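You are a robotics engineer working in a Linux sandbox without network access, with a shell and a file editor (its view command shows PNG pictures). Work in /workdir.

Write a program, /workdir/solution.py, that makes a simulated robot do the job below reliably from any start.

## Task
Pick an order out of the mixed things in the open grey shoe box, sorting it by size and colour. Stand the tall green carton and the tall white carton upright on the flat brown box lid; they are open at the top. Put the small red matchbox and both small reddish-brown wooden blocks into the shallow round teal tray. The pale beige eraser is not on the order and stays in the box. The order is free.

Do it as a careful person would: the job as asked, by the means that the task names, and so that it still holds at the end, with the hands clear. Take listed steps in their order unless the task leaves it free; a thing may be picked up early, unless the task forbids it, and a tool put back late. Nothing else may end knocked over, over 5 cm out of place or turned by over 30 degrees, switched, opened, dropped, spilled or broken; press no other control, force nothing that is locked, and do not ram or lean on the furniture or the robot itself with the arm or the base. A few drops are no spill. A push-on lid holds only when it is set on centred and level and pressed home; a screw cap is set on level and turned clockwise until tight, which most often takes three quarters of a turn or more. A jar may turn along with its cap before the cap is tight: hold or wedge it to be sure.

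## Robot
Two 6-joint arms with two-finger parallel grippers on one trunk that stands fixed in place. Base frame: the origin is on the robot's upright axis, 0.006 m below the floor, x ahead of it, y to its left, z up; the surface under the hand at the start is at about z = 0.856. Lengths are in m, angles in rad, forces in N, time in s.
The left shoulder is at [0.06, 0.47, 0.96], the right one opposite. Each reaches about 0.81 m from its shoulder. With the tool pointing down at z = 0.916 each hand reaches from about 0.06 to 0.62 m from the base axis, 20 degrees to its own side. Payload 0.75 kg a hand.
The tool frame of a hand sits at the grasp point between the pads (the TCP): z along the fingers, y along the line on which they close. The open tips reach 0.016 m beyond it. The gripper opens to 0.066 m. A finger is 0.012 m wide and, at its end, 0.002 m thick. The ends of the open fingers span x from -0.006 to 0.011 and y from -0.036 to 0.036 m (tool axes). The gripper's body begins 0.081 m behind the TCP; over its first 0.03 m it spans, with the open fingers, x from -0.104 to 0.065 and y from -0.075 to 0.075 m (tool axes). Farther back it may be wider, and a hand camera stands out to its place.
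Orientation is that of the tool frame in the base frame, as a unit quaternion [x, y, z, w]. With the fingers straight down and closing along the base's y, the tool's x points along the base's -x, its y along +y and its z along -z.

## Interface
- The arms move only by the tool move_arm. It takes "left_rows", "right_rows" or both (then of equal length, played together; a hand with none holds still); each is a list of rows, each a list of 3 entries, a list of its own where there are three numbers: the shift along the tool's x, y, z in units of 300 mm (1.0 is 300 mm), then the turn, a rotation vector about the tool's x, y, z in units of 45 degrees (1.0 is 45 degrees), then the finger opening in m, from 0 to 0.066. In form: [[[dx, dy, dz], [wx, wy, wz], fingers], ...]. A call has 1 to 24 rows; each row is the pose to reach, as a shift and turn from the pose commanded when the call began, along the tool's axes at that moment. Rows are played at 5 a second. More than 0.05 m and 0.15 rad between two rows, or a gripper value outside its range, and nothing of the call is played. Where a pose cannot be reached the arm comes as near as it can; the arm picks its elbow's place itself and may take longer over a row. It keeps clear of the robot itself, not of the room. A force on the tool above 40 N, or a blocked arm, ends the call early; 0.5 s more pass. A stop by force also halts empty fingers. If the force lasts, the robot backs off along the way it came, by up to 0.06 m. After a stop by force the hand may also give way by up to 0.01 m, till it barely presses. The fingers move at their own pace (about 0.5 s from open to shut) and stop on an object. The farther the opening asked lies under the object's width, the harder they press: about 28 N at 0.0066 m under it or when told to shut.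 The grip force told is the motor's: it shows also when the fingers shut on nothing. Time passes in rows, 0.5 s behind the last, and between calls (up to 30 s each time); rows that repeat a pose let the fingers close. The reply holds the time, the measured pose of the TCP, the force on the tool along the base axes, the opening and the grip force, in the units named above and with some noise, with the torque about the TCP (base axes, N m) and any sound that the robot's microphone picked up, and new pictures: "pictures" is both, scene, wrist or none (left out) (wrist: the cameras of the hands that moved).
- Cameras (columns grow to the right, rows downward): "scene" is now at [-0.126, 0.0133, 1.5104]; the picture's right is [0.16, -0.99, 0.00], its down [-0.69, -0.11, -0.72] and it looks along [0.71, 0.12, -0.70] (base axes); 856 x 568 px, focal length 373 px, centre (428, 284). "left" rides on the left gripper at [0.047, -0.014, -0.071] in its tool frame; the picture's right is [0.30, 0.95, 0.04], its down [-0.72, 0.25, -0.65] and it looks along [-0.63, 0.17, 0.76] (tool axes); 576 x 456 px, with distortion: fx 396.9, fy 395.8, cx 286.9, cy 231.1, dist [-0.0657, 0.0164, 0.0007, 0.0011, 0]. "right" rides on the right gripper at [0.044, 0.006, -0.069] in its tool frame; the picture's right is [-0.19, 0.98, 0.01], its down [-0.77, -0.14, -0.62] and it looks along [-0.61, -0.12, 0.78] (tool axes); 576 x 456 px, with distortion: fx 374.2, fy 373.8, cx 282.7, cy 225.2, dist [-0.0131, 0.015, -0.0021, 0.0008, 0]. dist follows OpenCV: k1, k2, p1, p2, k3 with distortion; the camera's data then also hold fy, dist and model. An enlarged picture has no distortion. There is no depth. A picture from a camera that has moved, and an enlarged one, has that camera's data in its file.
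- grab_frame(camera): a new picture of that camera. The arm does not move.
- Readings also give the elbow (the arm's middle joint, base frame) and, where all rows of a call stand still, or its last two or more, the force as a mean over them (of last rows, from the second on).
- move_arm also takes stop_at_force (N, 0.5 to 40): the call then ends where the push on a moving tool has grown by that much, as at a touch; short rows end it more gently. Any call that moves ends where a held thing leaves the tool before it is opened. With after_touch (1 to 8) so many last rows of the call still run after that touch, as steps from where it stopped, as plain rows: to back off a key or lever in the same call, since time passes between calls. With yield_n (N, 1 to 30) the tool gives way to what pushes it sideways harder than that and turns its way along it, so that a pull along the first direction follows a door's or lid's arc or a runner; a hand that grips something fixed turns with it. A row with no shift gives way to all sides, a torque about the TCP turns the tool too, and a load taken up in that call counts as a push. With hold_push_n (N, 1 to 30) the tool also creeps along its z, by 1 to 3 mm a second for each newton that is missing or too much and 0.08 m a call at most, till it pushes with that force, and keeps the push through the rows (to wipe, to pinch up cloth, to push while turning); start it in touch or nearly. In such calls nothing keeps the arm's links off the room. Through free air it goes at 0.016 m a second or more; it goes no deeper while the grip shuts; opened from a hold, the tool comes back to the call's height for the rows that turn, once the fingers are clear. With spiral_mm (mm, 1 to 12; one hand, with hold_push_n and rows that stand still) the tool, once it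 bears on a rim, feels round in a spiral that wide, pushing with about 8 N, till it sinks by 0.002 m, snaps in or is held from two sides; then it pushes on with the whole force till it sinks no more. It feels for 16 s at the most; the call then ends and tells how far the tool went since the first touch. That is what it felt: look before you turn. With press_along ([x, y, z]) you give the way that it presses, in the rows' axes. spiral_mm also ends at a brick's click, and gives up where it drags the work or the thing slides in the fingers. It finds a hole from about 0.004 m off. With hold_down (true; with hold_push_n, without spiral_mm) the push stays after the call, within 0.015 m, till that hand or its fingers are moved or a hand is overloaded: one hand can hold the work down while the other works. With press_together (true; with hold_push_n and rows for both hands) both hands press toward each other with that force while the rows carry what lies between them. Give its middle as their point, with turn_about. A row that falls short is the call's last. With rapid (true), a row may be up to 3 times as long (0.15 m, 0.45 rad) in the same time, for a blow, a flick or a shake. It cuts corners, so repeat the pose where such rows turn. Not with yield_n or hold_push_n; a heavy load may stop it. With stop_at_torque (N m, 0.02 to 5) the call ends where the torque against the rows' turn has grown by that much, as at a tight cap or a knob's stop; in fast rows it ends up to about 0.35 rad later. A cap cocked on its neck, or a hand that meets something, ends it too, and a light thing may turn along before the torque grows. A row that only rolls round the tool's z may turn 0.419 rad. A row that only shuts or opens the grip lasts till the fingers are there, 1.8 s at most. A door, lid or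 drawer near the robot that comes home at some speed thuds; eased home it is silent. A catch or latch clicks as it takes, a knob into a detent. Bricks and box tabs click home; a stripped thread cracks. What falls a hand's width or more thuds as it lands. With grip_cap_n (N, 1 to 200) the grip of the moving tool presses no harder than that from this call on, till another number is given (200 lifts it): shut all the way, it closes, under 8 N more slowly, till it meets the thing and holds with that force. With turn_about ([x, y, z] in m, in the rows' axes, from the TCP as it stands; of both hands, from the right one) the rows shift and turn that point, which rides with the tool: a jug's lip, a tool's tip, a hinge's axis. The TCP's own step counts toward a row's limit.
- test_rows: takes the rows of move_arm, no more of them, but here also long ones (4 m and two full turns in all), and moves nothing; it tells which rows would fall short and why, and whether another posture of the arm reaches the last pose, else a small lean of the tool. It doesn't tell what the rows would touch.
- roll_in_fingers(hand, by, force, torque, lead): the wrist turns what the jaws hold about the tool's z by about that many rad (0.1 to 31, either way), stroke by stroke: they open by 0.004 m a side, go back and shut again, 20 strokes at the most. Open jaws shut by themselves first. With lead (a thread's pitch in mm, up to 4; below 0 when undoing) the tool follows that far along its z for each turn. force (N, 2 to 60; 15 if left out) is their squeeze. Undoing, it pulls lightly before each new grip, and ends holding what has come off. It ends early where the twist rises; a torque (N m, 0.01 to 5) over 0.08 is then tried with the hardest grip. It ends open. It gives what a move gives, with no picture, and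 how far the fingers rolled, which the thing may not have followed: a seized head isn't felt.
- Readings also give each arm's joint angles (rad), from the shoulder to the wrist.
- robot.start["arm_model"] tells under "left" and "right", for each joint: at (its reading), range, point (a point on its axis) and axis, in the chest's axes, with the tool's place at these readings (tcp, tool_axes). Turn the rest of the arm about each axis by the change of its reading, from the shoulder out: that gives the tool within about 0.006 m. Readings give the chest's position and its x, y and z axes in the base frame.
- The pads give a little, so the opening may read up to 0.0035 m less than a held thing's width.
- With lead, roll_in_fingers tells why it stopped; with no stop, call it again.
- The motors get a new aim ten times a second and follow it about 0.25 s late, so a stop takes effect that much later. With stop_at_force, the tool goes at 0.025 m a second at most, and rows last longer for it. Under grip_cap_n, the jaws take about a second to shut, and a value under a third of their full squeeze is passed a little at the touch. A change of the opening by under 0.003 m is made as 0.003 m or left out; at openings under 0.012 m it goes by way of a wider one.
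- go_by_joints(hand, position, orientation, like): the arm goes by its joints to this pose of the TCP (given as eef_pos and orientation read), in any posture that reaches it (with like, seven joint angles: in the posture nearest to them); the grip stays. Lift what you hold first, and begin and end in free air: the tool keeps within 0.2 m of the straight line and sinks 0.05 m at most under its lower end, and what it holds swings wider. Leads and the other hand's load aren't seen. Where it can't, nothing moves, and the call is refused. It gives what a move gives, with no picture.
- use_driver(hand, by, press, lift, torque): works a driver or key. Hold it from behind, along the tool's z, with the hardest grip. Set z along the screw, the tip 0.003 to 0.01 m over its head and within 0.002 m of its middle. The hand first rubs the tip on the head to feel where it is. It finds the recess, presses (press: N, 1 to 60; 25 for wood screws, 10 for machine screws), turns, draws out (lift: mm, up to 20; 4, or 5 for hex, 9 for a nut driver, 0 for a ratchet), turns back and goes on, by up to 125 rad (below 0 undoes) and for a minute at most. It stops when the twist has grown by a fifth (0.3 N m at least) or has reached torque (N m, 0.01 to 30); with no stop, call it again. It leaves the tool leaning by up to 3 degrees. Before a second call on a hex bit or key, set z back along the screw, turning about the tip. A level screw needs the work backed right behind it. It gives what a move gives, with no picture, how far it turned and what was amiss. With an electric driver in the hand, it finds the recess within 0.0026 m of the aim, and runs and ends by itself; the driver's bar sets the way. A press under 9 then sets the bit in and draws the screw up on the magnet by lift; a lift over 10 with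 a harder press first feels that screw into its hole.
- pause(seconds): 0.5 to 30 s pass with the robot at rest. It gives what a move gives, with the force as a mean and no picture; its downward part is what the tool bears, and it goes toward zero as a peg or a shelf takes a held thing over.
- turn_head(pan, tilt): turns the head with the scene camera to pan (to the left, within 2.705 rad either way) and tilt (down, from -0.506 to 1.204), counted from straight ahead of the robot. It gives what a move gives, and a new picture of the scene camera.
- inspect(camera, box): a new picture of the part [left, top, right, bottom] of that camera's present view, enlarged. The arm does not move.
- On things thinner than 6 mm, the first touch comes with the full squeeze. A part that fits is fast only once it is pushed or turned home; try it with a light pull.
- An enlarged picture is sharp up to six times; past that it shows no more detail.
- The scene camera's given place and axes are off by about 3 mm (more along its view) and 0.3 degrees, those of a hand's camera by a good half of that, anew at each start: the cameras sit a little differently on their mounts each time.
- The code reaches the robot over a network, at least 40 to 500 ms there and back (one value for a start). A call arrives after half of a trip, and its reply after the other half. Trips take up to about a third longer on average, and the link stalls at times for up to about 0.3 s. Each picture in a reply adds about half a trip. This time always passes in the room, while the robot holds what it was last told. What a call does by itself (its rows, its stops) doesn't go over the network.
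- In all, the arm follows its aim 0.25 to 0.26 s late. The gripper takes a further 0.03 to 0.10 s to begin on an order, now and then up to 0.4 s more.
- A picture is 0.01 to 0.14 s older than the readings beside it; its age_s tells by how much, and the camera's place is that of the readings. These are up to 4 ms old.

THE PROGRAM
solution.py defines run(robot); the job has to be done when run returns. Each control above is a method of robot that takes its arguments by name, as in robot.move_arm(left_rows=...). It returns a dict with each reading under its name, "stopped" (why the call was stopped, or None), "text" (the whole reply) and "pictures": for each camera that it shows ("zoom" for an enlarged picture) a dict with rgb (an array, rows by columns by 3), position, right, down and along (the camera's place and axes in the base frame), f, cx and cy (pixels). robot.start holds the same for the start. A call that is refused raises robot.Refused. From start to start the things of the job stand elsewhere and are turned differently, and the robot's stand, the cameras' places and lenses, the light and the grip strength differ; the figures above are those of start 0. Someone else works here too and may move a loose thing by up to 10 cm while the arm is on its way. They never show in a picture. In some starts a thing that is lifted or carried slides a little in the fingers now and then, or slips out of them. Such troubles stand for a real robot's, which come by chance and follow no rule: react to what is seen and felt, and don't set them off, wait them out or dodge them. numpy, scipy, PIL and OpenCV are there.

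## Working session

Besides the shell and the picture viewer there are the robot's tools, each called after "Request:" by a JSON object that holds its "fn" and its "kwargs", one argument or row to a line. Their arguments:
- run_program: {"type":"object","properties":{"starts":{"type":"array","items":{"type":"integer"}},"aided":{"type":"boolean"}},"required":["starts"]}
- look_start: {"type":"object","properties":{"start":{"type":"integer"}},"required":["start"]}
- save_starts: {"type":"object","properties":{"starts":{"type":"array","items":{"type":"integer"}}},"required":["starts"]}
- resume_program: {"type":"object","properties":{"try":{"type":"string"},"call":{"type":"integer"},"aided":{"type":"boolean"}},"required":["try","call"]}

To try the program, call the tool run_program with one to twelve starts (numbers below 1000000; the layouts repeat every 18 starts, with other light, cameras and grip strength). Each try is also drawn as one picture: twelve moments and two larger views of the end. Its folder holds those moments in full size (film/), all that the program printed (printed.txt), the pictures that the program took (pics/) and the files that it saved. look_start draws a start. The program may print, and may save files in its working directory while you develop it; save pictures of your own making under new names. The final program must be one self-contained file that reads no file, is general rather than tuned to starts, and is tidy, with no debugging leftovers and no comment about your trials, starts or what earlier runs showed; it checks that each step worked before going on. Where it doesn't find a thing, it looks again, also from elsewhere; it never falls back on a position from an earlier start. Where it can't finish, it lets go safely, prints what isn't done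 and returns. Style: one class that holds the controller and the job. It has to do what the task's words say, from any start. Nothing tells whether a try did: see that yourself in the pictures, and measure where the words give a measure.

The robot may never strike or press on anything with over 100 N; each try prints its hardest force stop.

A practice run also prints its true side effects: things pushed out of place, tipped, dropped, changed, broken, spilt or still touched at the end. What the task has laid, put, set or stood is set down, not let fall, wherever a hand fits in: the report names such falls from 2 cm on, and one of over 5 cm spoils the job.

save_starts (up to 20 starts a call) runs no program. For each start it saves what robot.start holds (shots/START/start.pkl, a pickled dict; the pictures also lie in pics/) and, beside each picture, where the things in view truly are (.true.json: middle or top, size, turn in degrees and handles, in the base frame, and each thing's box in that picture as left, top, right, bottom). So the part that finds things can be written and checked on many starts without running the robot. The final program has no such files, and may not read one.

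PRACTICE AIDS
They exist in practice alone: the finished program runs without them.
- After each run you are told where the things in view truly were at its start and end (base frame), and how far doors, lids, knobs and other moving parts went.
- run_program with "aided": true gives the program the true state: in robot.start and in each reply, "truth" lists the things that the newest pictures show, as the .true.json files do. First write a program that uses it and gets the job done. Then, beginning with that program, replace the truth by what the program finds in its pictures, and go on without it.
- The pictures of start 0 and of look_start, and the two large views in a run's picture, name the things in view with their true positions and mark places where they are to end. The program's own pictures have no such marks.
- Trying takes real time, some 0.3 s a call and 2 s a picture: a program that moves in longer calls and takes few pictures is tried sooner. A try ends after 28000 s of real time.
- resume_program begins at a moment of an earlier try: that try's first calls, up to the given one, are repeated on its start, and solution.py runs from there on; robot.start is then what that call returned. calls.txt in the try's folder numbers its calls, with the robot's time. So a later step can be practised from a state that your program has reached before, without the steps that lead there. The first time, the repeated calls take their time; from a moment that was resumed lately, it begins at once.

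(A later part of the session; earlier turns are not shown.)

```bash
cd /workdir && ls && wc -l src/*.py dev/tail.py
```

```text
dev
pics
runs
shots
solution.py
src
start0
view
   87 src/a_geom.py
  163 src/b_things.py
  161 src/c_vision.py
  196 src/d_find.py
  297 src/e_plan.py
  542 src/f_job.py
   64 dev/tail.py
 1510 total
```

```bash
cd /workdir && cat src/a_geom.py src/b_things.py
```

```text
"""Picks an order out of a shoe box: two cartons onto the lid, three small things into the tray.

Things are found by fitting their outlines to the edges in the pictures. The shoe box serves as
the landmark by which each hand camera corrects the pose that its arm reports. Grasps are chosen
from a grid of candidates by reach and by the room that is left around the hand.
"""
import itertools
from types import SimpleNamespace as Record

import cv2
import numpy as np
from scipy.spatial.transform import Rotation

# ---------------------------------------------------------------- the arms

SIDE = {"left": -1, "right": 1}
SHOULDER = {hand: np.array([0.06, -0.47 * side, 0.96]) for hand, side in SIDE.items()}
UPPER_ARM, ELBOW_CRANK, FOREARM, WRIST_TO_TCP = 0.30585, 0.19595, 0.3, 0.19974
TOOL_IN_LINK = np.array([[0.0, 0, 1], [0, 1, 0], [-1, 0, 0]])
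DOWN = np.diag([-1.0, 1, -1])
UP = np.array([0.0, 0, 1])
OPEN = 0.066


def turn(axes, *angles):
    """Rotation matrices for turns about the moving axes; the angles may be arrays."""
    angles = np.stack(np.broadcast_arrays(*angles), -1)
    flat = Rotation.from_euler(axes, angles.reshape(-1, len(axes))).as_matrix()
    return flat.reshape(angles.shape[:-1] + (3, 3))


def spin(vectors):
    """Rotation matrices for rotation vectors."""
    return Rotation.from_rotvec(vectors.reshape(-1, 3)).as_matrix().reshape(vectors.shape + (3,))


def spin_vector(matrix):
    return Rotation.from_matrix(matrix).as_rotvec()


def norm(vectors):
    return np.linalg.norm(vectors, axis=-1)


def unit(vectors):
    return vectors / np.maximum(norm(vectors), 1e-9)[..., None]


def carry(points, position, axes):
    """Points of a frame in the base frame, for one pose of that frame or for many."""
    return points @ np.swapaxes(axes, -1, -2) + np.asarray(position)[..., None, :]


def forward(hand, joints):
    """Position and axes of the tool for one set of joint angles or many."""
    side = SIDE[hand]
    waist, shoulder, elbow, roll, pitch, twist = np.moveaxis(joints, -1, 0)
    upper_arm = turn("ZY", side * waist, shoulder + ELBOW_CRANK)
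    forearm = turn("ZYX", side * waist, shoulder + elbow - np.pi / 2, side * roll)
    link = forearm @ turn("YX", pitch, side * twist)
    tcp = UPPER_ARM * upper_arm[..., 2] + FOREARM * forearm[..., 0] + WRIST_TO_TCP * link[..., 0]
    return SHOULDER[hand] + tcp, link @ TOOL_IN_LINK


def inverse(hand, position, axes):
    """Joint angles for one tool pose or many; beyond its reach the arm comes out straight."""
    side = SIDE[hand]
    wrist = position - WRIST_TO_TCP * axes[..., 2] - SHOULDER[hand]
    heading = np.arctan2(wrist[..., 1], wrist[..., 0])
    cosine = (norm(wrist) ** 2 - UPPER_ARM ** 2 - FOREARM ** 2) / (2 * UPPER_ARM * FOREARM)
    bend = np.arccos(np.clip(cosine, -1, 1))
    lean = (np.arctan2(norm(wrist[..., :2]), wrist[..., 2])
            - np.arctan2(FOREARM * np.sin(bend), UPPER_ARM + FOREARM * np.cos(bend)))
    rest = np.swapaxes(turn("ZY", heading, lean + bend - np.pi / 2), -1, -2) @ axes @ TOOL_IN_LINK.T
    return np.stack([side * heading, lean - ELBOW_CRANK, bend + ELBOW_CRANK,
                     side * np.arctan2(rest[..., 1, 0], -rest[..., 2, 0]),
                     np.arccos(np.clip(rest[..., 0, 0], -1, 1)),
                     side * np.arctan2(rest[..., 0, 1], rest[..., 0, 2])], -1)


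def error_slopes(hand, joints):
    """Shift and turn of the tool for an error in each joint's zero and in the place of the arm."""
    positions, axes = forward(hand, joints + np.r_[np.zeros((1, 6)), 1e-4 * np.eye(6)])
    steps = np.c_[positions[1:] - positions[0], spin_vector(axes[1:] @ axes[0].T)]
    return np.c_[steps.T / 1e-4, np.eye(6, 3)]


# ---------------------------------------------------------------- the things

HOLDERS = ("box", "lid", "tray")
CARTONS = ("green carton", "white carton")
SMALL, SMALL_COUNT = ("matchbox", "block"), 3
WALL, FLOOR = 0.003, 0.004
USUAL_SIZE = {
    "box": (0.2205, 0.3205, 0.12), "lid": (0.209, 0.309, 0.0355), "tray": (0.208, 0.208, 0.021),
    "green carton": (0.121, 0.056, 0.191), "white carton": (0.115, 0.0482, 0.17),
    "matchbox": (0.053, 0.03, 0.014), "block": (0.05, 0.03, 0.02), "eraser": (0.055, 0.028, 0.02)}
# A carton bulges between its corners, and above its shoulder the flaps lean in toward the mouth.
CARTON_SHOULDER = (0.985, 0.937, 0.86)
CARTON_MOUTH = {"green carton": (0.92, 0.805, 1.015), "white carton": (0.88, 0.71, 1.012)}


def new_thing(name, position, yaw=0.0, size=None):
    """A thing with the middle of its foot at `position`."""
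    return Record(name=name, position=np.array(position, float), axes=turn("Z", yaw),
                  size=np.array(USUAL_SIZE[name] if size is None else size, float), match=0.0)


def changed(record, **fields):
    return Record(**{**vars(record), **fields})


def yaw_of(thing):
    return np.arctan2(thing.axes[..., 1, 0], thing.axes[..., 0, 0])


def displacement(thing, other):
    """How far a thing lies from another pose of itself, a turn counted at its ends."""
    skew = 0 if thing.name == "tray" else abs(np.sin(yaw_of(thing) - yaw_of(other)))
    return norm(thing.position - other.position) + skew * thing.size[0] / 2


def ordered(things):
    """Those of the small things that are on the order."""
    return [thing for thing in things if thing.name in SMALL]


def top_of(thing):
    return thing.position[2] + thing.size[2]


def within(thing, points):
    """Points in a thing's own frame."""
    return (points - thing.position) @ thing.axes


def grid(*ranges):
    return np.array(list(itertools.product(*ranges)), float)


def ring(along, across, height):
    return np.array([[along, across, 2 * height], [-along, across, 2 * height],
                     [-along, -across, 2 * height], [along, -across, 2 * height]]) / 2


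def points_of(thing, shares):
    """Points that are given as shares of a thing's size, in the base frame."""
    return carry(shares * thing.size, thing.position, thing.axes)


def corners(thing):
    return points_of(thing, np.r_[ring(1, 1, 0), ring(1, 1, 1)])


def margin(holder, points):
    """How far points lie inside the outline of the box, the lid or the tray, seen from above."""
    local = within(holder, points)[..., :2]
    if holder.name == "tray":
        return holder.size[0] / 2 - norm(local)
    return (holder.size[:2] / 2 - abs(local)).min(-1)


def solids(*things):
    """The cuboids that make up things, each as middle, axes and half size."""
    cuboids = []
    for thing in things:
        length, width, height = thing.size
        parts = [([0, 0, height / 2], thing.size)]
        if thing.name == "box":
            parts = [([way * (length - WALL) / 2, 0, height / 2], [WALL, width, height]) for way in (1, -1)]
            parts += [([0, way * (width - WALL) / 2, height / 2], [length, WALL, height]) for way in (1, -1)]
        elif thing.name == "tray":
            parts = []
        elif thing.name in CARTONS:
            parts = [([0, 0, 0.46 * height], thing.size * [1, 1, 0.92]),
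                     ([0, 0, height / 2], thing.size * CARTON_MOUTH[thing.name])]
        cuboids += [(thing.position + thing.axes @ at, thing.axes, np.array(size) / 2) for at, size in parts]
    return cuboids


def gaps(points, cuboids):
    """Distance of each point from the nearest of the cuboids; below zero inside one."""
    result = np.ones(points.shape[:-1])
    for middle, axes, half in cuboids:
        x, y, z = np.moveaxis(abs((points - middle) @ axes) - half, -1, 0)
        outside = np.sqrt(np.maximum(x, 0) ** 2 + np.maximum(y, 0) ** 2 + np.maximum(z, 0) ** 2)
        result = np.minimum(result, outside + np.minimum(np.maximum(x, np.maximum(y, z)), 0))
    return result


def hidden(eye, points, cuboids):
    """Which points have one of the cuboids between them and the eye."""
    result = np.zeros(len(points), bool)
    reach = 1 - 0.004 / norm(points - eye)
    for middle, axes, half in cuboids:
        start, run = (eye - middle) @ axes, (points - eye) @ axes + 1e-12
        near, far = np.sort([(-half + 0.0005 - start) / run, (half - 0.0005 - start) / run], axis=0)
        result |= np.maximum(near.max(-1), 0) < np.minimum(far.min(-1), reach)
    return result


def facing(thing, eye):
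    """Which of the four sides of a thing are turned toward the eye."""
    x, y, _ = within(thing, eye) / thing.size
    return np.array([y, -x, -y, x]) > 0.5


def outline(thing, eye, count):
    """About `count` strokes along the edges that a thing shows: point pairs, as shares of its size."""
    size, seen = thing.size, facing(thing, eye)
    foot, shoulder, top, lines = ring(1, 1, 0), ring(1, 1, 1), ring(1, 1, 1), []
    if thing.name == "tray":
        angles = np.linspace(0, 2 * np.pi, count + 1)
        rim = np.c_[np.cos(angles) / 2, np.sin(angles) / 2, np.ones(count + 1)]
        rim[(rim * (within(thing, eye) / size - rim))[:, :2].sum(-1) > 0, 2] = 0.2
        lines = list(zip(rim, rim[1:]))
    else:
        if thing.name == "box":
            top -= np.sign(top) * WALL / size * np.c_[seen[[3, 1, 1, 3]], seen[[0, 0, 2, 2]], [0] * 4]
            floor = ring(*(1 - 2 * WALL / size[:2]), FLOOR / size[2])
            lines += list(zip(floor, floor + 0.95 * UP)) + list(zip(floor, np.roll(floor, 1, axis=0)))
        elif thing.name in CARTONS:
            shoulder, top = ring(*CARTON_SHOULDER), ring(*CARTON_MOUTH[thing.name])
            foot = shoulder * [1, 1, 0]
        for side in range(4):
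            lines.append((top[side], top[side - 3]))
            if seen[side]:
                lines.append((foot[side], foot[side - 3]))
            if seen[side] or seen[side - 1]:
                lines.append((foot[side], shoulder[side]))
    lengths = np.array([norm((end - start) * size) for start, end in lines])
    strokes = []
    for (start, end), number in zip(lines, np.maximum(1, np.rint(count * lengths / lengths.sum()))):
        shares = (np.arange(number)[:, None] + [0.5, 0.55]) / number
        strokes.append(start + (0.05 + 0.9 * shares.reshape(-1, 1)) * (end - start))
    return np.concatenate(strokes)


def patches(thing, eye):
    """Points at which a thing shows its own colour, as shares of its size."""
    steps = np.linspace(-0.4, 0.4, 5)
    if thing.name != "box" and thing.name not in CARTONS:
        return grid(steps, steps, [1]) * ([0.8, 0.8, 0.2] if thing.name == "tray" else 1)
    foot = ring(1, 1, 0) if thing.name == "box" else ring(0.97, 0.92, 0)
    heights = (0.3, 0.6, 0.85) if thing.name == "box" else (0.82, 0.87, 0.92)
    return np.array([foot[side] + (0.5 + step) * (foot[side - 3] - foot[side]) + height * UP
                     for side in np.flatnonzero(facing(thing, eye))
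                     for step, height in grid(steps, heights)]).reshape(-1, 3)
```

```bash
cd /workdir && cat src/f_job.py dev/tail.py
```

```text
# ---------------------------------------------------------------- the controller and the job

# How far each joint gives for each metre of the tool's lever, and how much more under a carton.
SAG, CARTON_SAG = np.array([[0, 0.0435, 0.017, 0.035, 0.025, 0], [0, 0.029, 0.011, 0.054, 0.036, 0]])
# How far friction holds each joint back; in the shoulder it grows with the load.
FRICTION = np.array([0.0023, 0, 0.007, 0.0013, 0.003, 0.0033])
# The doubt in each joint's zero, and in the place of an arm against the scene camera.
ARM_DOUBT = np.array([0.018, 0.018, 0.018, 0.04, 0.04, 0.05, 0.004, 0.004, 0.004])
PARKING_HEIGHT = 1.18
CARTON_GRIP, SMALL_GRIP = 24, 12
MOST_SETBACKS = 5


def droop(hand, joints, drag, laden):
    """How far the joints come to rest from their command; `drag` tells which way each was last turned."""
    levers, friction = -error_slopes(hand, joints)[2, :6], FRICTION.copy()
    friction[1] = levers[1] * (0.05 if laden else 0.035)
    return levers * (SAG + laden * CARTON_SAG) - drag * friction


def paced(hand, joints, pace):
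    """A path of joint angles as batches of rows, each of which starts and ends gently."""
    positions, axes = forward(hand, joints)
    steps = np.max([norm(np.diff(positions, axis=0)), 0.2 * abs(np.diff(joints, axis=0)).max(1),
                    0.3 * norm(spin_vector(axes[1:] @ np.swapaxes(axes[:-1], 1, 2)))], axis=0)
    marks = np.r_[0, np.cumsum(steps / pace + 1e-6)]
    count = int(np.ceil(marks[-1] / 19))
    rows = np.arange(int(np.ceil(marks[-1] / count)) + 3)
    speeds = np.minimum(np.minimum(rows, rows[::-1]) + 0.6, 3)
    return [np.array([np.interp(marks[-1] / count * (batch + np.cumsum(speeds) / speeds.sum()), marks, angles)
                      for angles in joints.T]).T for batch in range(count)]


class OrderPicker:
    """Drives the two arms and does the job. A step that fails raises RuntimeError and is tried anew."""

    def __init__(self, robot):
        self.robot, self.readings = robot, dict(robot.start)
        self.things, self.small, self.scene = {}, [], None
        self.arms = {hand: self.new_arm(hand) for hand in SIDE}
        self.last_held_at = None

    def new_arm(self, hand):
        joints, (position, axes) = self.joints(hand), self.reported_pose(hand)
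        camera = make_view(self.readings["pictures"][hand])
        camera.eye, camera.axes = (camera.eye - position) @ axes, axes.T @ camera.axes
        mask_fingers(camera, OPEN)
        return Record(hand=hand, camera=camera, command=forward(hand, joints - droop(hand, joints, 0, False)),
                      opening=OPEN, laden=False, drag=np.zeros(6), trail=[], failed_grasps=[],
                      errors=np.zeros(9), covariance=np.diag(ARM_DOUBT ** 2), sightings=0)

    # ------------------------------------------------------------ readings

    def call(self, control, **arguments):
        try:
            reply = getattr(self.robot, control)(**arguments)
        except self.robot.Refused as refusal:
            raise RuntimeError(f"{control} was refused: {refusal}") from refusal
        self.readings.update(reply)
        return reply

    def joints(self, hand):
        return np.delete(self.readings[f"{hand}_joint angles"], 2)

    def reported_pose(self, hand):
        orientation = Rotation.from_quat(self.readings[f"{hand}_orientation"])
        return np.array(self.readings[f"{hand}_eef_pos"]), orientation.as_matrix()

    def pose(self, hand):
        """The pose of the tool, corrected by what the cameras have shown."""
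        errors = self.arms[hand].errors
        position, axes = forward(hand, self.joints(hand) + errors[:6])
        return position + errors[6:], axes

    def grip_width(self, hand):
        return self.readings[f"{hand}_grip_width"]

    def holding(self, hand):
        return self.arms[hand].opening == 0 and self.grip_width(hand) > 0.007

    def others(self, thing=None):
        return [other for other in [*self.things.values(), *self.small] if other is not thing]

    # ------------------------------------------------------------ moving

    def play(self, hand, positions, axes, **options):
        """Sends poses of the tool, as the motors count them, in one call; tells why it ended early."""
        arm = self.arms[hand]
        origin, frame = arm.command
        shifts, turns = (positions - origin) @ frame / 0.3, spin_vector(frame.T @ axes) / (np.pi / 4)
        rows = [[shift, twist, float(arm.opening)] for shift, twist in zip(shifts.tolist(), turns.tolist())]
        reply = self.call("move_arm", **{f"{hand}_rows": rows}, **options)
        stop = reply["stopped"] or ("out of reach" if "out of reach" in reply["text"] else None)
        arm.command = self.reported_pose(hand) if stop else (positions[-1], axes[-1])
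        return stop

    def set_fingers(self, hand, opening, **options):
        arm = self.arms[hand]
        arm.opening = opening
        self.play(hand, *(np.array([part] * 2) for part in arm.command), **options)

    def drive(self, hand, path, pace, retries=3):
        """Takes the joints along a path, with commands that allow for sag and friction.

        On a stretched arm friction alone can read as a large force; it then goes on more slowly.
        """
        arm, aim = self.arms[hand], self.joints(hand)
        batches = paced(hand, np.r_[[aim], path], pace)
        for number, batch in enumerate(batches):
            commands = []
            for row in batch:
                arm.drag, aim = np.clip(arm.drag + np.clip((row - aim) / 0.004, -0.7, 0.7), -1, 1), row
                commands.append(row - droop(hand, row, arm.drag, arm.laden))
            stop = self.play(hand, *forward(hand, np.array(commands)))
            reached = norm(batch - self.joints(hand)).argmin()
            arm.trail += list(batch[:reached + 1])
            if stop and retries and "force" in stop and self.joints(hand)[2] < 1.2:
                rest = np.concatenate([batch[reached:], *batches[number + 1:]])
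                return self.drive(hand, rest, max(pace / 2, 0.005), retries - 1)
            if stop:
                raise RuntimeError(f"the {hand} arm stopped: {stop}")

    def follow(self, hand, positions, axes, pace=0.033):
        """Takes the tool through true poses, and gives its offset from the last."""
        errors = self.arms[hand].errors
        self.drive(hand, np.atleast_2d(inverse(hand, positions - errors[6:], axes)) - errors[:6], pace)
        return self.pose(hand)[0] - np.atleast_2d(positions)[-1]

    def travel(self, hand, position, axes):
        """Takes an empty hand to a pose, over whatever is in the way."""
        cuboids = obstacles(self.others())
        for other in set(SIDE) - {hand}:
            tcp, frame = self.pose(other)
            cuboids.append((tcp - 0.11 * frame[:, 2], frame, np.array([0.1, 0.08, 0.13])))
        self.follow(hand, *route(hand, self.pose(hand), (position, axes), self.arms[hand].opening, cuboids))

    def park(self, hand):
        """Takes a hand to its own side, out of the scene camera's way."""
        position = np.array([0.33, SHOULDER[hand][1], PARKING_HEIGHT])
        if norm(self.pose(hand)[0] - position) > 0.03:
            self.travel(hand, position, turn("YZ", -0.5, -1.5 * SIDE[hand]) @ DOWN)

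    def clear_hands(self):
        for hand in SIDE:
            self.park(hand)

    def wake(self, hand):
        """Parks a hand before anything is known, and gives it a pose from which its rows are counted."""
        self.follow(hand, *rise(hand, *self.pose(hand), PARKING_HEIGHT))
        self.park(hand)
        position, axes = self.arms[hand].command
        self.call("go_by_joints", hand=hand, position=position.tolist(), like=self.readings[f"{hand}_joint angles"],
                  orientation=Rotation.from_matrix(axes).as_quat().tolist())

    # ------------------------------------------------------------ pictures

    def scene_view(self, points, border):
        """An enlarged scene picture around the points, with the arms masked."""
        points = (points[:, None] + grid((-border, border), (-border, border), [0])).reshape(-1, 3)
        pixels = project(self.scene, points)
        box = np.clip([pixels.min(0), pixels.max(0)], 0, self.scene.usable.shape[::-1]).astype(int)
        view = make_view(self.call("inspect", camera="scene", box=box.ravel().tolist())["pictures"]["zoom"])
        for hand, arm in self.arms.items():
            position, axes = self.pose(hand)
            links = np.array([SHOULDER[hand], self.readings[f"{hand}_elbow"],
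                              position - WRIST_TO_TCP * axes[:, 2], position - 0.12 * axes[:, 2]])
            parts = [(links[at:at + 2, None] + grid(*[(-0.026, 0.026)] * 3)).reshape(-1, 3) for at in range(3)]
            for part in parts + [carry(cloud, position, axes) for cloud in hand_points(hand, arm.opening)]:
                view.usable[silhouette(view, part)] = 0
        return view

    def hand_view(self, hand):
        """A picture from a hand, set right by the landmarks, which also tell the arm's errors."""
        arm = self.arms[hand]
        self.set_fingers(hand, arm.opening, pictures="wrist")
        view = changed(make_view(self.readings["pictures"][hand]), eye=arm.camera.eye, axes=arm.camera.axes)
        mask_fingers(view, self.grip_width(hand))
        position, axes = self.pose(hand)
        view.eye, view.axes = position + axes @ view.eye, axes @ view.axes
        slopes = error_slopes(hand, self.joints(hand) + arm.errors[:6])
        covariance = arm.covariance + np.diag([0] * 6 + [0.002 ** 2] * 3) + np.diag(ARM_DOUBT / 12) ** 2
        if not arm.sightings:
            covariance = np.linalg.inv(np.linalg.inv(covariance) + slopes[:3].T @ slopes[:3] / 0.007 ** 2)
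        wobble = 0.008 * np.r_[np.cross(np.eye(3), position - points_of(self.things["box"], UP / 2)).T, np.eye(3)]
        expected = slopes @ covariance @ slopes.T + wobble @ wobble.T
        aligned, step, rest, score = align(view, position, expected, [self.things[name] for name in HOLDERS],
                                           [self.things[name] for name in CARTONS])
        if score < 0.5:
            return view
        gain = covariance @ slopes.T @ np.linalg.inv(expected)
        arm.errors, arm.covariance = arm.errors + gain @ step, covariance - gain @ (expected - rest) @ gain.T
        arm.sightings += 1
        return aligned

    def look_down(self, hand, points, distance, earlier):
        """Looks at some points with a hand's camera, from another side than the earlier times."""
        earlier.append(outlook(self.arms[hand], points, distance, obstacles(self.others()), earlier))
        self.arms[hand].opening = OPEN
        self.travel(hand, *earlier[-1])
        return self.hand_view(hand)

    def calibrate(self, hand):
        """Shows the box to a hand's camera from two sides, and gives those views."""
        arm, earlier, views = self.arms[hand], [], []
        rim = points_of(self.things["box"], grid(*[np.linspace(-0.55, 0.55, 5)] * 2, [1]))
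        self.clear_hands()
        while len(views) < 2:
            if len(earlier) == 4:
                raise RuntimeError(f"the {hand} hand's camera does not make out the box")
            sightings = arm.sightings
            view = self.look_down(hand, rim, 0.31, earlier)
            if arm.sightings > sightings:
                views.append(view)
        return views

    # ------------------------------------------------------------ finding the things

    def nearest_hand(self, name):
        return min(SIDE, key=lambda hand: norm(SHOULDER[hand] - self.things[name].position))

    def places_on(self, name, thing):
        """The places where a thing can stand in the box, on the lid or in the tray."""
        holder = self.things[name]
        level = holder.size[2] if name == "lid" else FLOOR
        places = places_around(holder.position + level * UP, (0.2, 0.2), thing)
        return places[margin(holder, places) > 0.35 * thing.size.min()]

    def places_on_table(self, thing, reach):
        """The free places of the table around the spot where something was last held."""
        places = places_around(np.r_[self.last_held_at[:2], self.things["box"].position[2]], reach, thing)
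        return places[np.all([margin(self.things[name], places) < -0.005 for name in HOLDERS], axis=0)]

    def survey(self, pan, tilt):
        """Finds the box, the lid, the tray and the cartons with the scene camera."""
        self.scene = make_view(self.call("turn_head", pan=pan, tilt=tilt)["pictures"]["scene"])
        box = new_thing("box", [0.42, 0, 0.85])
        box = find(self.scene, box, places_around(box.position, (0.22, 0.5), box), [], doubt=(0.012, 0, 0))
        close = self.scene_view(corners(box) + 0.04 * UP, 0.07)
        found = [refine([close], box, [], (0.005, 0, 0))]
        for name in ("lid", "tray"):
            thing = new_thing(name, found[0].position)
            thing = find(self.scene, thing, places_around(thing.position, (0.22, 0.7), thing), found)
            found.append(refine([self.scene_view(corners(thing), 0.08)], thing, found))
        for thing in found:
            if thing.match < SEEN:
                raise RuntimeError(f"the {thing.name} is not found")
        self.things = dict(zip(HOLDERS, found))
        self.last_held_at = (self.things["box"].position + self.things["tray"].position) / 2
        for name in CARTONS:
            carton = new_thing(name, box.position)
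            self.things[name] = find(close, carton, self.places_on("box", carton), self.others(), doubt=CARTON_DOUBT)

    def measure_cartons(self):
        """Fits the cartons to the scene camera's view and a hand's views together, which tells their heights."""
        views = [self.scene_view(corners(self.things["box"]) + 0.04 * UP, 0.07)]
        views += self.calibrate(self.nearest_hand("lid"))
        for name in CARTONS * 2:
            self.things[name] = refine(views, self.things[name], self.others(self.things[name]), CARTON_DOUBT)

    def relocate(self, view, name):
        """Looks for a large thing anew if a picture does not show it in its place; tells whether it has moved."""
        thing = self.things[name]
        others = [other for other in self.things.values() if other is not thing]
        thing.match = match_of(view, thing, others)
        if thing.match > WELL_SEEN:
            return False
        grounds = [places_around(thing.position, (0.14, 0.14), thing)]
        if name in CARTONS:
            grounds = [self.places_on("box", thing), self.places_on("lid", thing),
                       self.places_on_table(thing, (0.15, 0.15))]
        found = best_of(find(view, thing, places, others) for places in grounds)
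        if found.match < max(SEEN, thing.match + 0.05):
            return False
        self.things[name] = found
        return displacement(found, thing) > 0.015

    def look_around(self, held=None):
        """Checks with the scene camera where the large things are; tells whether any has moved."""
< truncated lines 279-319 >
...on_table(block, (0.18, 0.28))
            self.small += find_small(self.scene_view(places[::7], 0.03), places, large, SMALL, 1)

    # ------------------------------------------------------------ handling

    def plan_delivery(self, thing, grasps, others):
        box, lid, tray = (self.things[name] for name in HOLDERS)
        if thing.name in CARTONS:
            return plan_onto_lid(thing, grasps, box, lid, others)
        return plan_into_tray(thing, grasps, box, tray, others)

    def plan_next(self, things, holder, relay_cost):
        """The best move for one of the things: to its holder, or within the box to where that is easier."""
        taker, choices = self.arms[self.nearest_hand(holder)], []
        for thing in things:
            others = self.others(thing)
            grasps = [grasp for arm in self.arms.values() for grasp in best_grasps(arm, thing, obstacles(others))]
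            choices.append((thing, grasps, others))
        best = cheapest(self.plan_delivery(*choice) for choice in choices)
        for thing, grasps, others in choices if best.cost > relay_cost + 1 else []:
            for relay in plan_relays(thing, grasps, self.things["box"], others, taker.hand):
                if relay.cost + relay_cost + 0.5 < best.cost:
                    onward = best_grasps(taker, placed(relay), obstacles(others))
                    relay.cost += relay_cost + self.plan_delivery(placed(relay), onward, others).cost
                    best = cheapest([best, relay])
        if best.cost > TOO_COSTLY:
            raise RuntimeError(f"nothing is found that a hand can take to the {holder}")
        return best

    def hover(self, thing, grasp):
        """Takes a hand over a thing, and sets the thing's pose by a last look from there."""
        positions, axes = way_in(thing, grasp)
        self.arms[grasp.hand].opening = grasp.opening
        self.travel(grasp.hand, positions[0], axes[0])
        seen = find_again(self.hand_view(grasp.hand), thing, self.others(thing))
        if seen.match < 0.55 or displacement(seen, thing) > 0.016:
            raise RuntimeError(f"the {thing.name} is not where it was")
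        thing.position = seen.position
        thing.axes = turn("Z", yaw_of(thing) + np.arctan(np.tan(yaw_of(seen) - yaw_of(thing))))

    def reach_in(self, thing, grasp):
        """Lowers the open fingers around a thing in steps; if one lands on something, tries further aside."""
        hand, (positions, axes) = grasp.hand, way_in(thing, grasp)
        across, outward = axes[-1][:, 1], unit(positions[0] - positions[-1])
        step, aside, shifts = 1, 0.0, None
        while step < len(positions):
            moment = np.array(self.readings[f"{hand}_moment"])
            if self.follow(hand, positions[step] + aside * across, axes[step], 0.009) @ outward < 0.008:
                step += 1
                continue
            if shifts is None:
                side = np.copysign(1, np.cross(across, UP) @ (self.readings[f"{hand}_moment"] - moment))
                shifts = [side * shift for shift in (0.004, -0.004, 0.008, -0.008)]
            if not shifts:
                raise RuntimeError(f"the fingers do not get down around the {thing.name}")
            step, aside = max(step - 2, 0), shifts.pop(0)

    def take(self, thing, grasp):
        hand = grasp.hand
        self.hover(thing, grasp)
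        try:
            self.reach_in(thing, grasp)
            self.set_fingers(hand, 0, grip_cap_n=CARTON_GRIP if thing.name in CARTONS else SMALL_GRIP)
            if not self.holding(hand) or abs(self.grip_width(hand) - grasp.width) > 0.01:
                raise RuntimeError(f"the fingers have missed the {thing.name}")
        except RuntimeError:
            self.let_go(thing, grasp)
            raise
        self.arms[hand].laden, self.arms[hand].trail = thing.name in CARTONS, [self.joints(hand)]

    def carry_along(self, plan, part, pace):
        hand = plan.grasp.hand
        positions, axes = carrying_path(plan.thing, plan.grasp, plan.place, plan.twist, plan.height)
        lag = self.follow(hand, positions[part], axes[part], pace)
        if not self.holding(hand):
            raise RuntimeError(f"the {plan.thing.name} has slipped out of the fingers")
        if norm(lag[:2]) > 0.012 or lag[2] < -0.02:
            raise RuntimeError(f"the {plan.thing.name} has caught on something")

    def deliver(self, plan):
        """Carries a held thing to just above its place, planning anew if things have moved; gives the last plan."""
        thing, pace = plan.thing, 0.018 if plan.thing.name in CARTONS else 0.025
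        for _ in range(4):
            plan = changed(plan, thing=changed(thing))
            self.carry_along(plan, slice(0, 2), 0.008)
            self.carry_along(plan, slice(2, WAY_UP.stop), pace)
            for part, lift in ((WAY_ACROSS, plan.height - plan.place[2]), (WAY_DOWN, 0.025)):
                self.carry_along(plan, part, pace)
                thing.position, thing.axes = plan.place + lift * UP, placed(plan).axes
                if self.look_around(thing):
                    break
            else:
                return plan
            self.small = []
            plan = self.plan_delivery(thing, [plan.grasp], self.others(thing))
            if plan.cost > TOO_COSTLY:
                break
        raise RuntimeError(f"no place is found for the {thing.name}")

    def set_down(self, thing, grasp):
        """Lowers a held thing in small steps until the hand stops following."""
        position, axes = grasp_pose(thing, grasp)
        for height in np.arange(0.012, -0.045, -0.005):
            lag = self.follow(grasp.hand, position + height * UP, axes, 0.006)
            if lag[2] > (0.007 if thing.name in CARTONS else 0.005):
                return

    def let_go(self, thing, grasp):
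        """Stops pressing, opens the fingers where they are, and draws them out the way they came in."""
        hand, arm = grasp.hand, self.arms[grasp.hand]
        arm.laden, arm.drag = False, np.zeros(6)
        try:
            position, axes = self.pose(hand)
            self.follow(hand, position + (0.002 if thing.name in SMALL else 0) * UP, axes)
        finally:
            self.set_fingers(hand, min(OPEN, max(grasp.opening, self.grip_width(hand) + 0.006)))
        positions, axes = way_in(thing, grasp)
        self.follow(hand, positions[::-1] + self.pose(hand)[0] - positions[-1], axes[::-1], 0.015)

    def carry_out(self, plan):
        """Takes a thing and sets it down as planned; if that cannot be done, puts it back."""
        thing, grasp, arm = plan.thing, plan.grasp, self.arms[plan.grasp.hand]
        if not arm.sightings:
            self.calibrate(arm.hand)
        arm.failed_grasps.append(grasp_pose(thing, grasp))
        self.take(thing, grasp)
        rest = changed(thing)
        try:
            rest = placed(self.deliver(plan))
            arm.failed_grasps.pop()
        except RuntimeError:
            if self.holding(arm.hand):
                self.drive(arm.hand, arm.trail[::-1], 0.015)
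            raise
        finally:
            self.last_held_at = self.pose(arm.hand)[0]
            thing.position, thing.axes = rest.position, rest.axes
            self.release(thing, grasp)

    def release(self, thing, grasp):
        """Sets a thing down and lets go of it, if it is still in the fingers."""
        if self.holding(grasp.hand):
            try:
                self.set_down(thing, grasp)
            finally:
                self.let_go(thing, grasp)
        self.arms[grasp.hand].laden = False

    # ------------------------------------------------------------ the job

    def waiting_cartons(self):
        return [carton for carton in map(self.things.get, CARTONS)
                if carton.match < SEEN or margin(self.things["lid"], corners(carton)).min() < 0]

    def small_in_tray(self):
        return [thing for thing in ordered(self.small) if margin(self.things["tray"], thing.position) > 0]

    def waiting_small(self):
        return [thing for thing in ordered(self.small) if margin(self.things["tray"], thing.position) <= 0]

    def next_carton(self):
        """Makes one move with a carton; tells whether both were standing on the lid."""
        for name in CARTONS:
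            self.seek_carton(name)
        waiting = self.waiting_cartons()
        if waiting:
            self.carry_out(self.plan_next([carton for carton in waiting if carton.match >= SEEN], "lid", 2))
        return not waiting

    def next_small(self):
        """Makes one move with a small thing; tells whether all were lying in the tray."""
        self.take_stock()
        done = len(self.small_in_tray()) == SMALL_COUNT
        if not done:
            self.carry_out(self.plan_next(self.waiting_small(), "tray", 6))
        return done

    def prepare(self):
        """Parks the hands and finds the large things, with the head turned another way at each try."""
        for pan, tilt in ((-0.05, 0.85), (0.2, 0.75), (-0.3, 0.75), (0.0, 0.95)):
            try:
                for hand in SIDE:
                    self.wake(hand)
                self.survey(pan, tilt)
                self.measure_cartons()
                return True
            except RuntimeError as trouble:
                print("Setback:", trouble)
        return False

    def repeat(self, step):
        """Repeats a step until it finds its part of the job done, or has failed too often."""
        setbacks = 0
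        for _ in range(3 * MOST_SETBACKS):
            for action in (step, self.step_back):
                try:
                    if action():
                        return
                except RuntimeError as trouble:
                    print("Setback:", trouble)
                    setbacks += 1
            if setbacks >= MOST_SETBACKS:
                return

    def step_back(self):
        self.clear_hands()
        self.look_around()

    def work(self):
        """Does both parts of the job, checks both again, and says what is left."""
        if not self.prepare():
            print("Not done: nothing was moved, as the box, the lid and the tray were not made out.")
            return
        for step in (self.next_carton, self.next_small) * 2:
            self.repeat(step)
        self.repeat(lambda: self.clear_hands() or True)
        left = [f"the {carton.name} is not seen on the lid" for carton in self.waiting_cartons()]
        if len(self.small_in_tray()) < SMALL_COUNT:
            left.append(f"only {len(self.small_in_tray())} of the {SMALL_COUNT} small things are seen in the tray")
        print("Not done: " + "; ".join(left) + "." if left else "The order is complete.")


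def run(robot):
    OrderPicker(robot).work()


# ================= DEV TAIL
import time as _t, pickle as _pk, traceback as _tb, builtins as _b
np.set_printoptions(precision=1,suppress=True,linewidth=220)
_S=Record(n=0,me=None,k=0,log=[],view=None)
def _p(*a):
    with open('log.txt','a') as f: _b.print(f'[{_S.n:3d} {_S.me.readings["time_s"]:3.0f}]',*a,file=f)
def print(*a,**k):
    _b.print(f'[{_S.n}]',*[str(x)[:90] if 'Traceback' not in str(x) else x for x in a],flush=True); _p('PRINT',*a)
def _mm(x): return np.rint(np.asarray(x)*1000).astype(int)
def _d(t): return f'{t.name}{_mm(t.position)} y{np.degrees(yaw_of(t)):.0f} s{_mm(t.size)} m{t.match:.2f}'
def _pd(p):
    if p.cost>99: return 'none'
    g=p.grasp
    return f'{p.cost:.1f} {g.hand} {p.thing.name} g{g.cost:.1f} w{g.width*1000:.0f}/{g.opening*1000:.0f} {np.rint(Rotation.from_matrix(g.axes@DOWN).as_euler("ZXY",degrees=True)).astype(int)} off{_mm(g.offset)} back{_mm(g.back)} -> {p.holder.name}{_mm(p.place)} tw{np.degrees(p.twist):.0f}'
def _save(v,ts,tag):
    im=v.rgb[...,::-1].copy(); im[v.usable==0]=im[v.usable==0]//2+np.uint8([60,0,0])
    for t in ts:
        for a in project(v,points_of(t,strokes_of(v,t,[o for o in ts if o is not t],150 if t.size.max()>.1 else 40)))[::2]:
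            if abs(a).max()<3000: cv2.circle(im,(int(a[0]*16),int(a[1]*16)),16,(255,0,255),-1,cv2.LINE_AA,4)
    cv2.imwrite(f'v{_S.n:03d}_{tag}.jpg',im)
def _wrap(name,after):
    f=getattr(OrderPicker,name)
    def g(self,*a,**k):
        _S.me=self; r=f(self,*a,**k); after(self,r,*a,**k); return r
    setattr(OrderPicker,name,g)
def _gw(name,after):
    f=globals()[name]
    def g(*a,**k):
        r=f(*a,**k); after(r,*a,**k); return r
    globals()[name]=g
def _call(s,r,c,**k):
    _S.n+=1
    ex=[l for l in r['text'].split('\n') if not l.startswith(('left_','right_','time_s','chest','head','stops so')) and 'joints allow' not in l and 'pics/' not in l]
    if c in('move_arm','pause') and (ex or r['stopped']): _p('TEXT',ex,[s.joints(h).round(2).tolist() for h in SIDE if h+'_rows' in k])
_wrap('call',_call)
def _follow(s,r,h,P,A,pace=.033):
    if pace<.03 or norm(r)>.008: _p(' ',h[0],_mm(s.pose(h)[0]),'lag',_mm(r),'F',np.rint(s.readings[h+'_contact_force']).astype(int),'M',round(float(np.cross(s.pose(h)[1][:,1],UP)@s.readings[h+'_moment']),2),'w',_mm(s.readings[h+'_grip_width']))
_wrap('follow',_follow)
_wrap('set_fingers',lambda s,r,h,o,**k:'pictures' in k or _p('  fingers',h,round(o,3),s.readings[h+'_grip_width'],s.readings[h+'_finger_force']))
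def _keep(s,r,*a,**k):
    _S.view=r
    _pk.dump(dict(png=cv2.imencode('.png',r.rgb)[1],f=r.f,centre=r.centre,eye=r.eye,axes=r.axes,usable=cv2.imencode('.png',r.usable)[1],things=s.things,small=s.small,
        poses={h:s.pose(h) for h in SIDE},errors={h:s.arms[h].errors for h in SIDE},widths={h:s.readings[h+'_grip_width'] for h in SIDE}),open(f'd{_S.n:03d}_{a[0] if isinstance(a[0],str) else "scene"}.pkl','wb'))
def _play(s,r,h,P,A,**k):
    r=s.readings
    _S.log.append(dict(n=_S.n,hand=h,cmd=inverse(h,P[-1],A[-1]),q=s.joints(h),laden=s.arms[h].laden,drag=s.arms[h].drag,F=r[h+'_contact_force'],M=r[h+'_moment'],w=r[h+'_grip_width'],opening=s.arms[h].opening))
_wrap('play',_play)
_wrap('scene_view',_keep); _wrap('hand_view',_keep)
_gw('align',lambda r,*a:_p('  align',_mm(r[1]),f'{r[3]:.2f}'))
_gw('find_again',lambda r,v,t,o:(_p('again',_d(r),'shift',_mm(r.position-t.position)),_save(v,o+[r],'again')))
_gw('find_small',lambda r,v,p,o,*a:(_p('small:',*map(_d,r)),_save(v,o+r,'small')))
_wrap('survey',lambda s,r,*a:[_p('survey',_d(t)) for t in s.things.values()])
_wrap('measure_cartons',lambda s,r:[_p('measured',_d(s.things[n])) for n in CARTONS])
_wrap('calibrate',lambda s,r,h:(_p('calibrated',h,_mm(s.arms[h].errors)),[_save(v,s.others(),f'cal{i}') for i,v in enumerate(r)]))
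_wrap('look_around',lambda s,r,*a:(_p('around',r,*[_d(t) if r else f'{t.match:.2f}' for t in s.things.values()]),_save(_S.view,list(s.things.values()),'around')))
_wrap('plan_next',lambda s,r,*a:_p('PLAN',_pd(r)))
def run(robot):
    t0=_t.time()
    try: OrderPicker(robot).work()
    except Exception: print(_tb.format_exc())
    _pk.dump(_S.log,open('moves.pkl','wb'))
    _p('END real',round(_t.time()-t0),'cpu',round(_t.process_time()))
```

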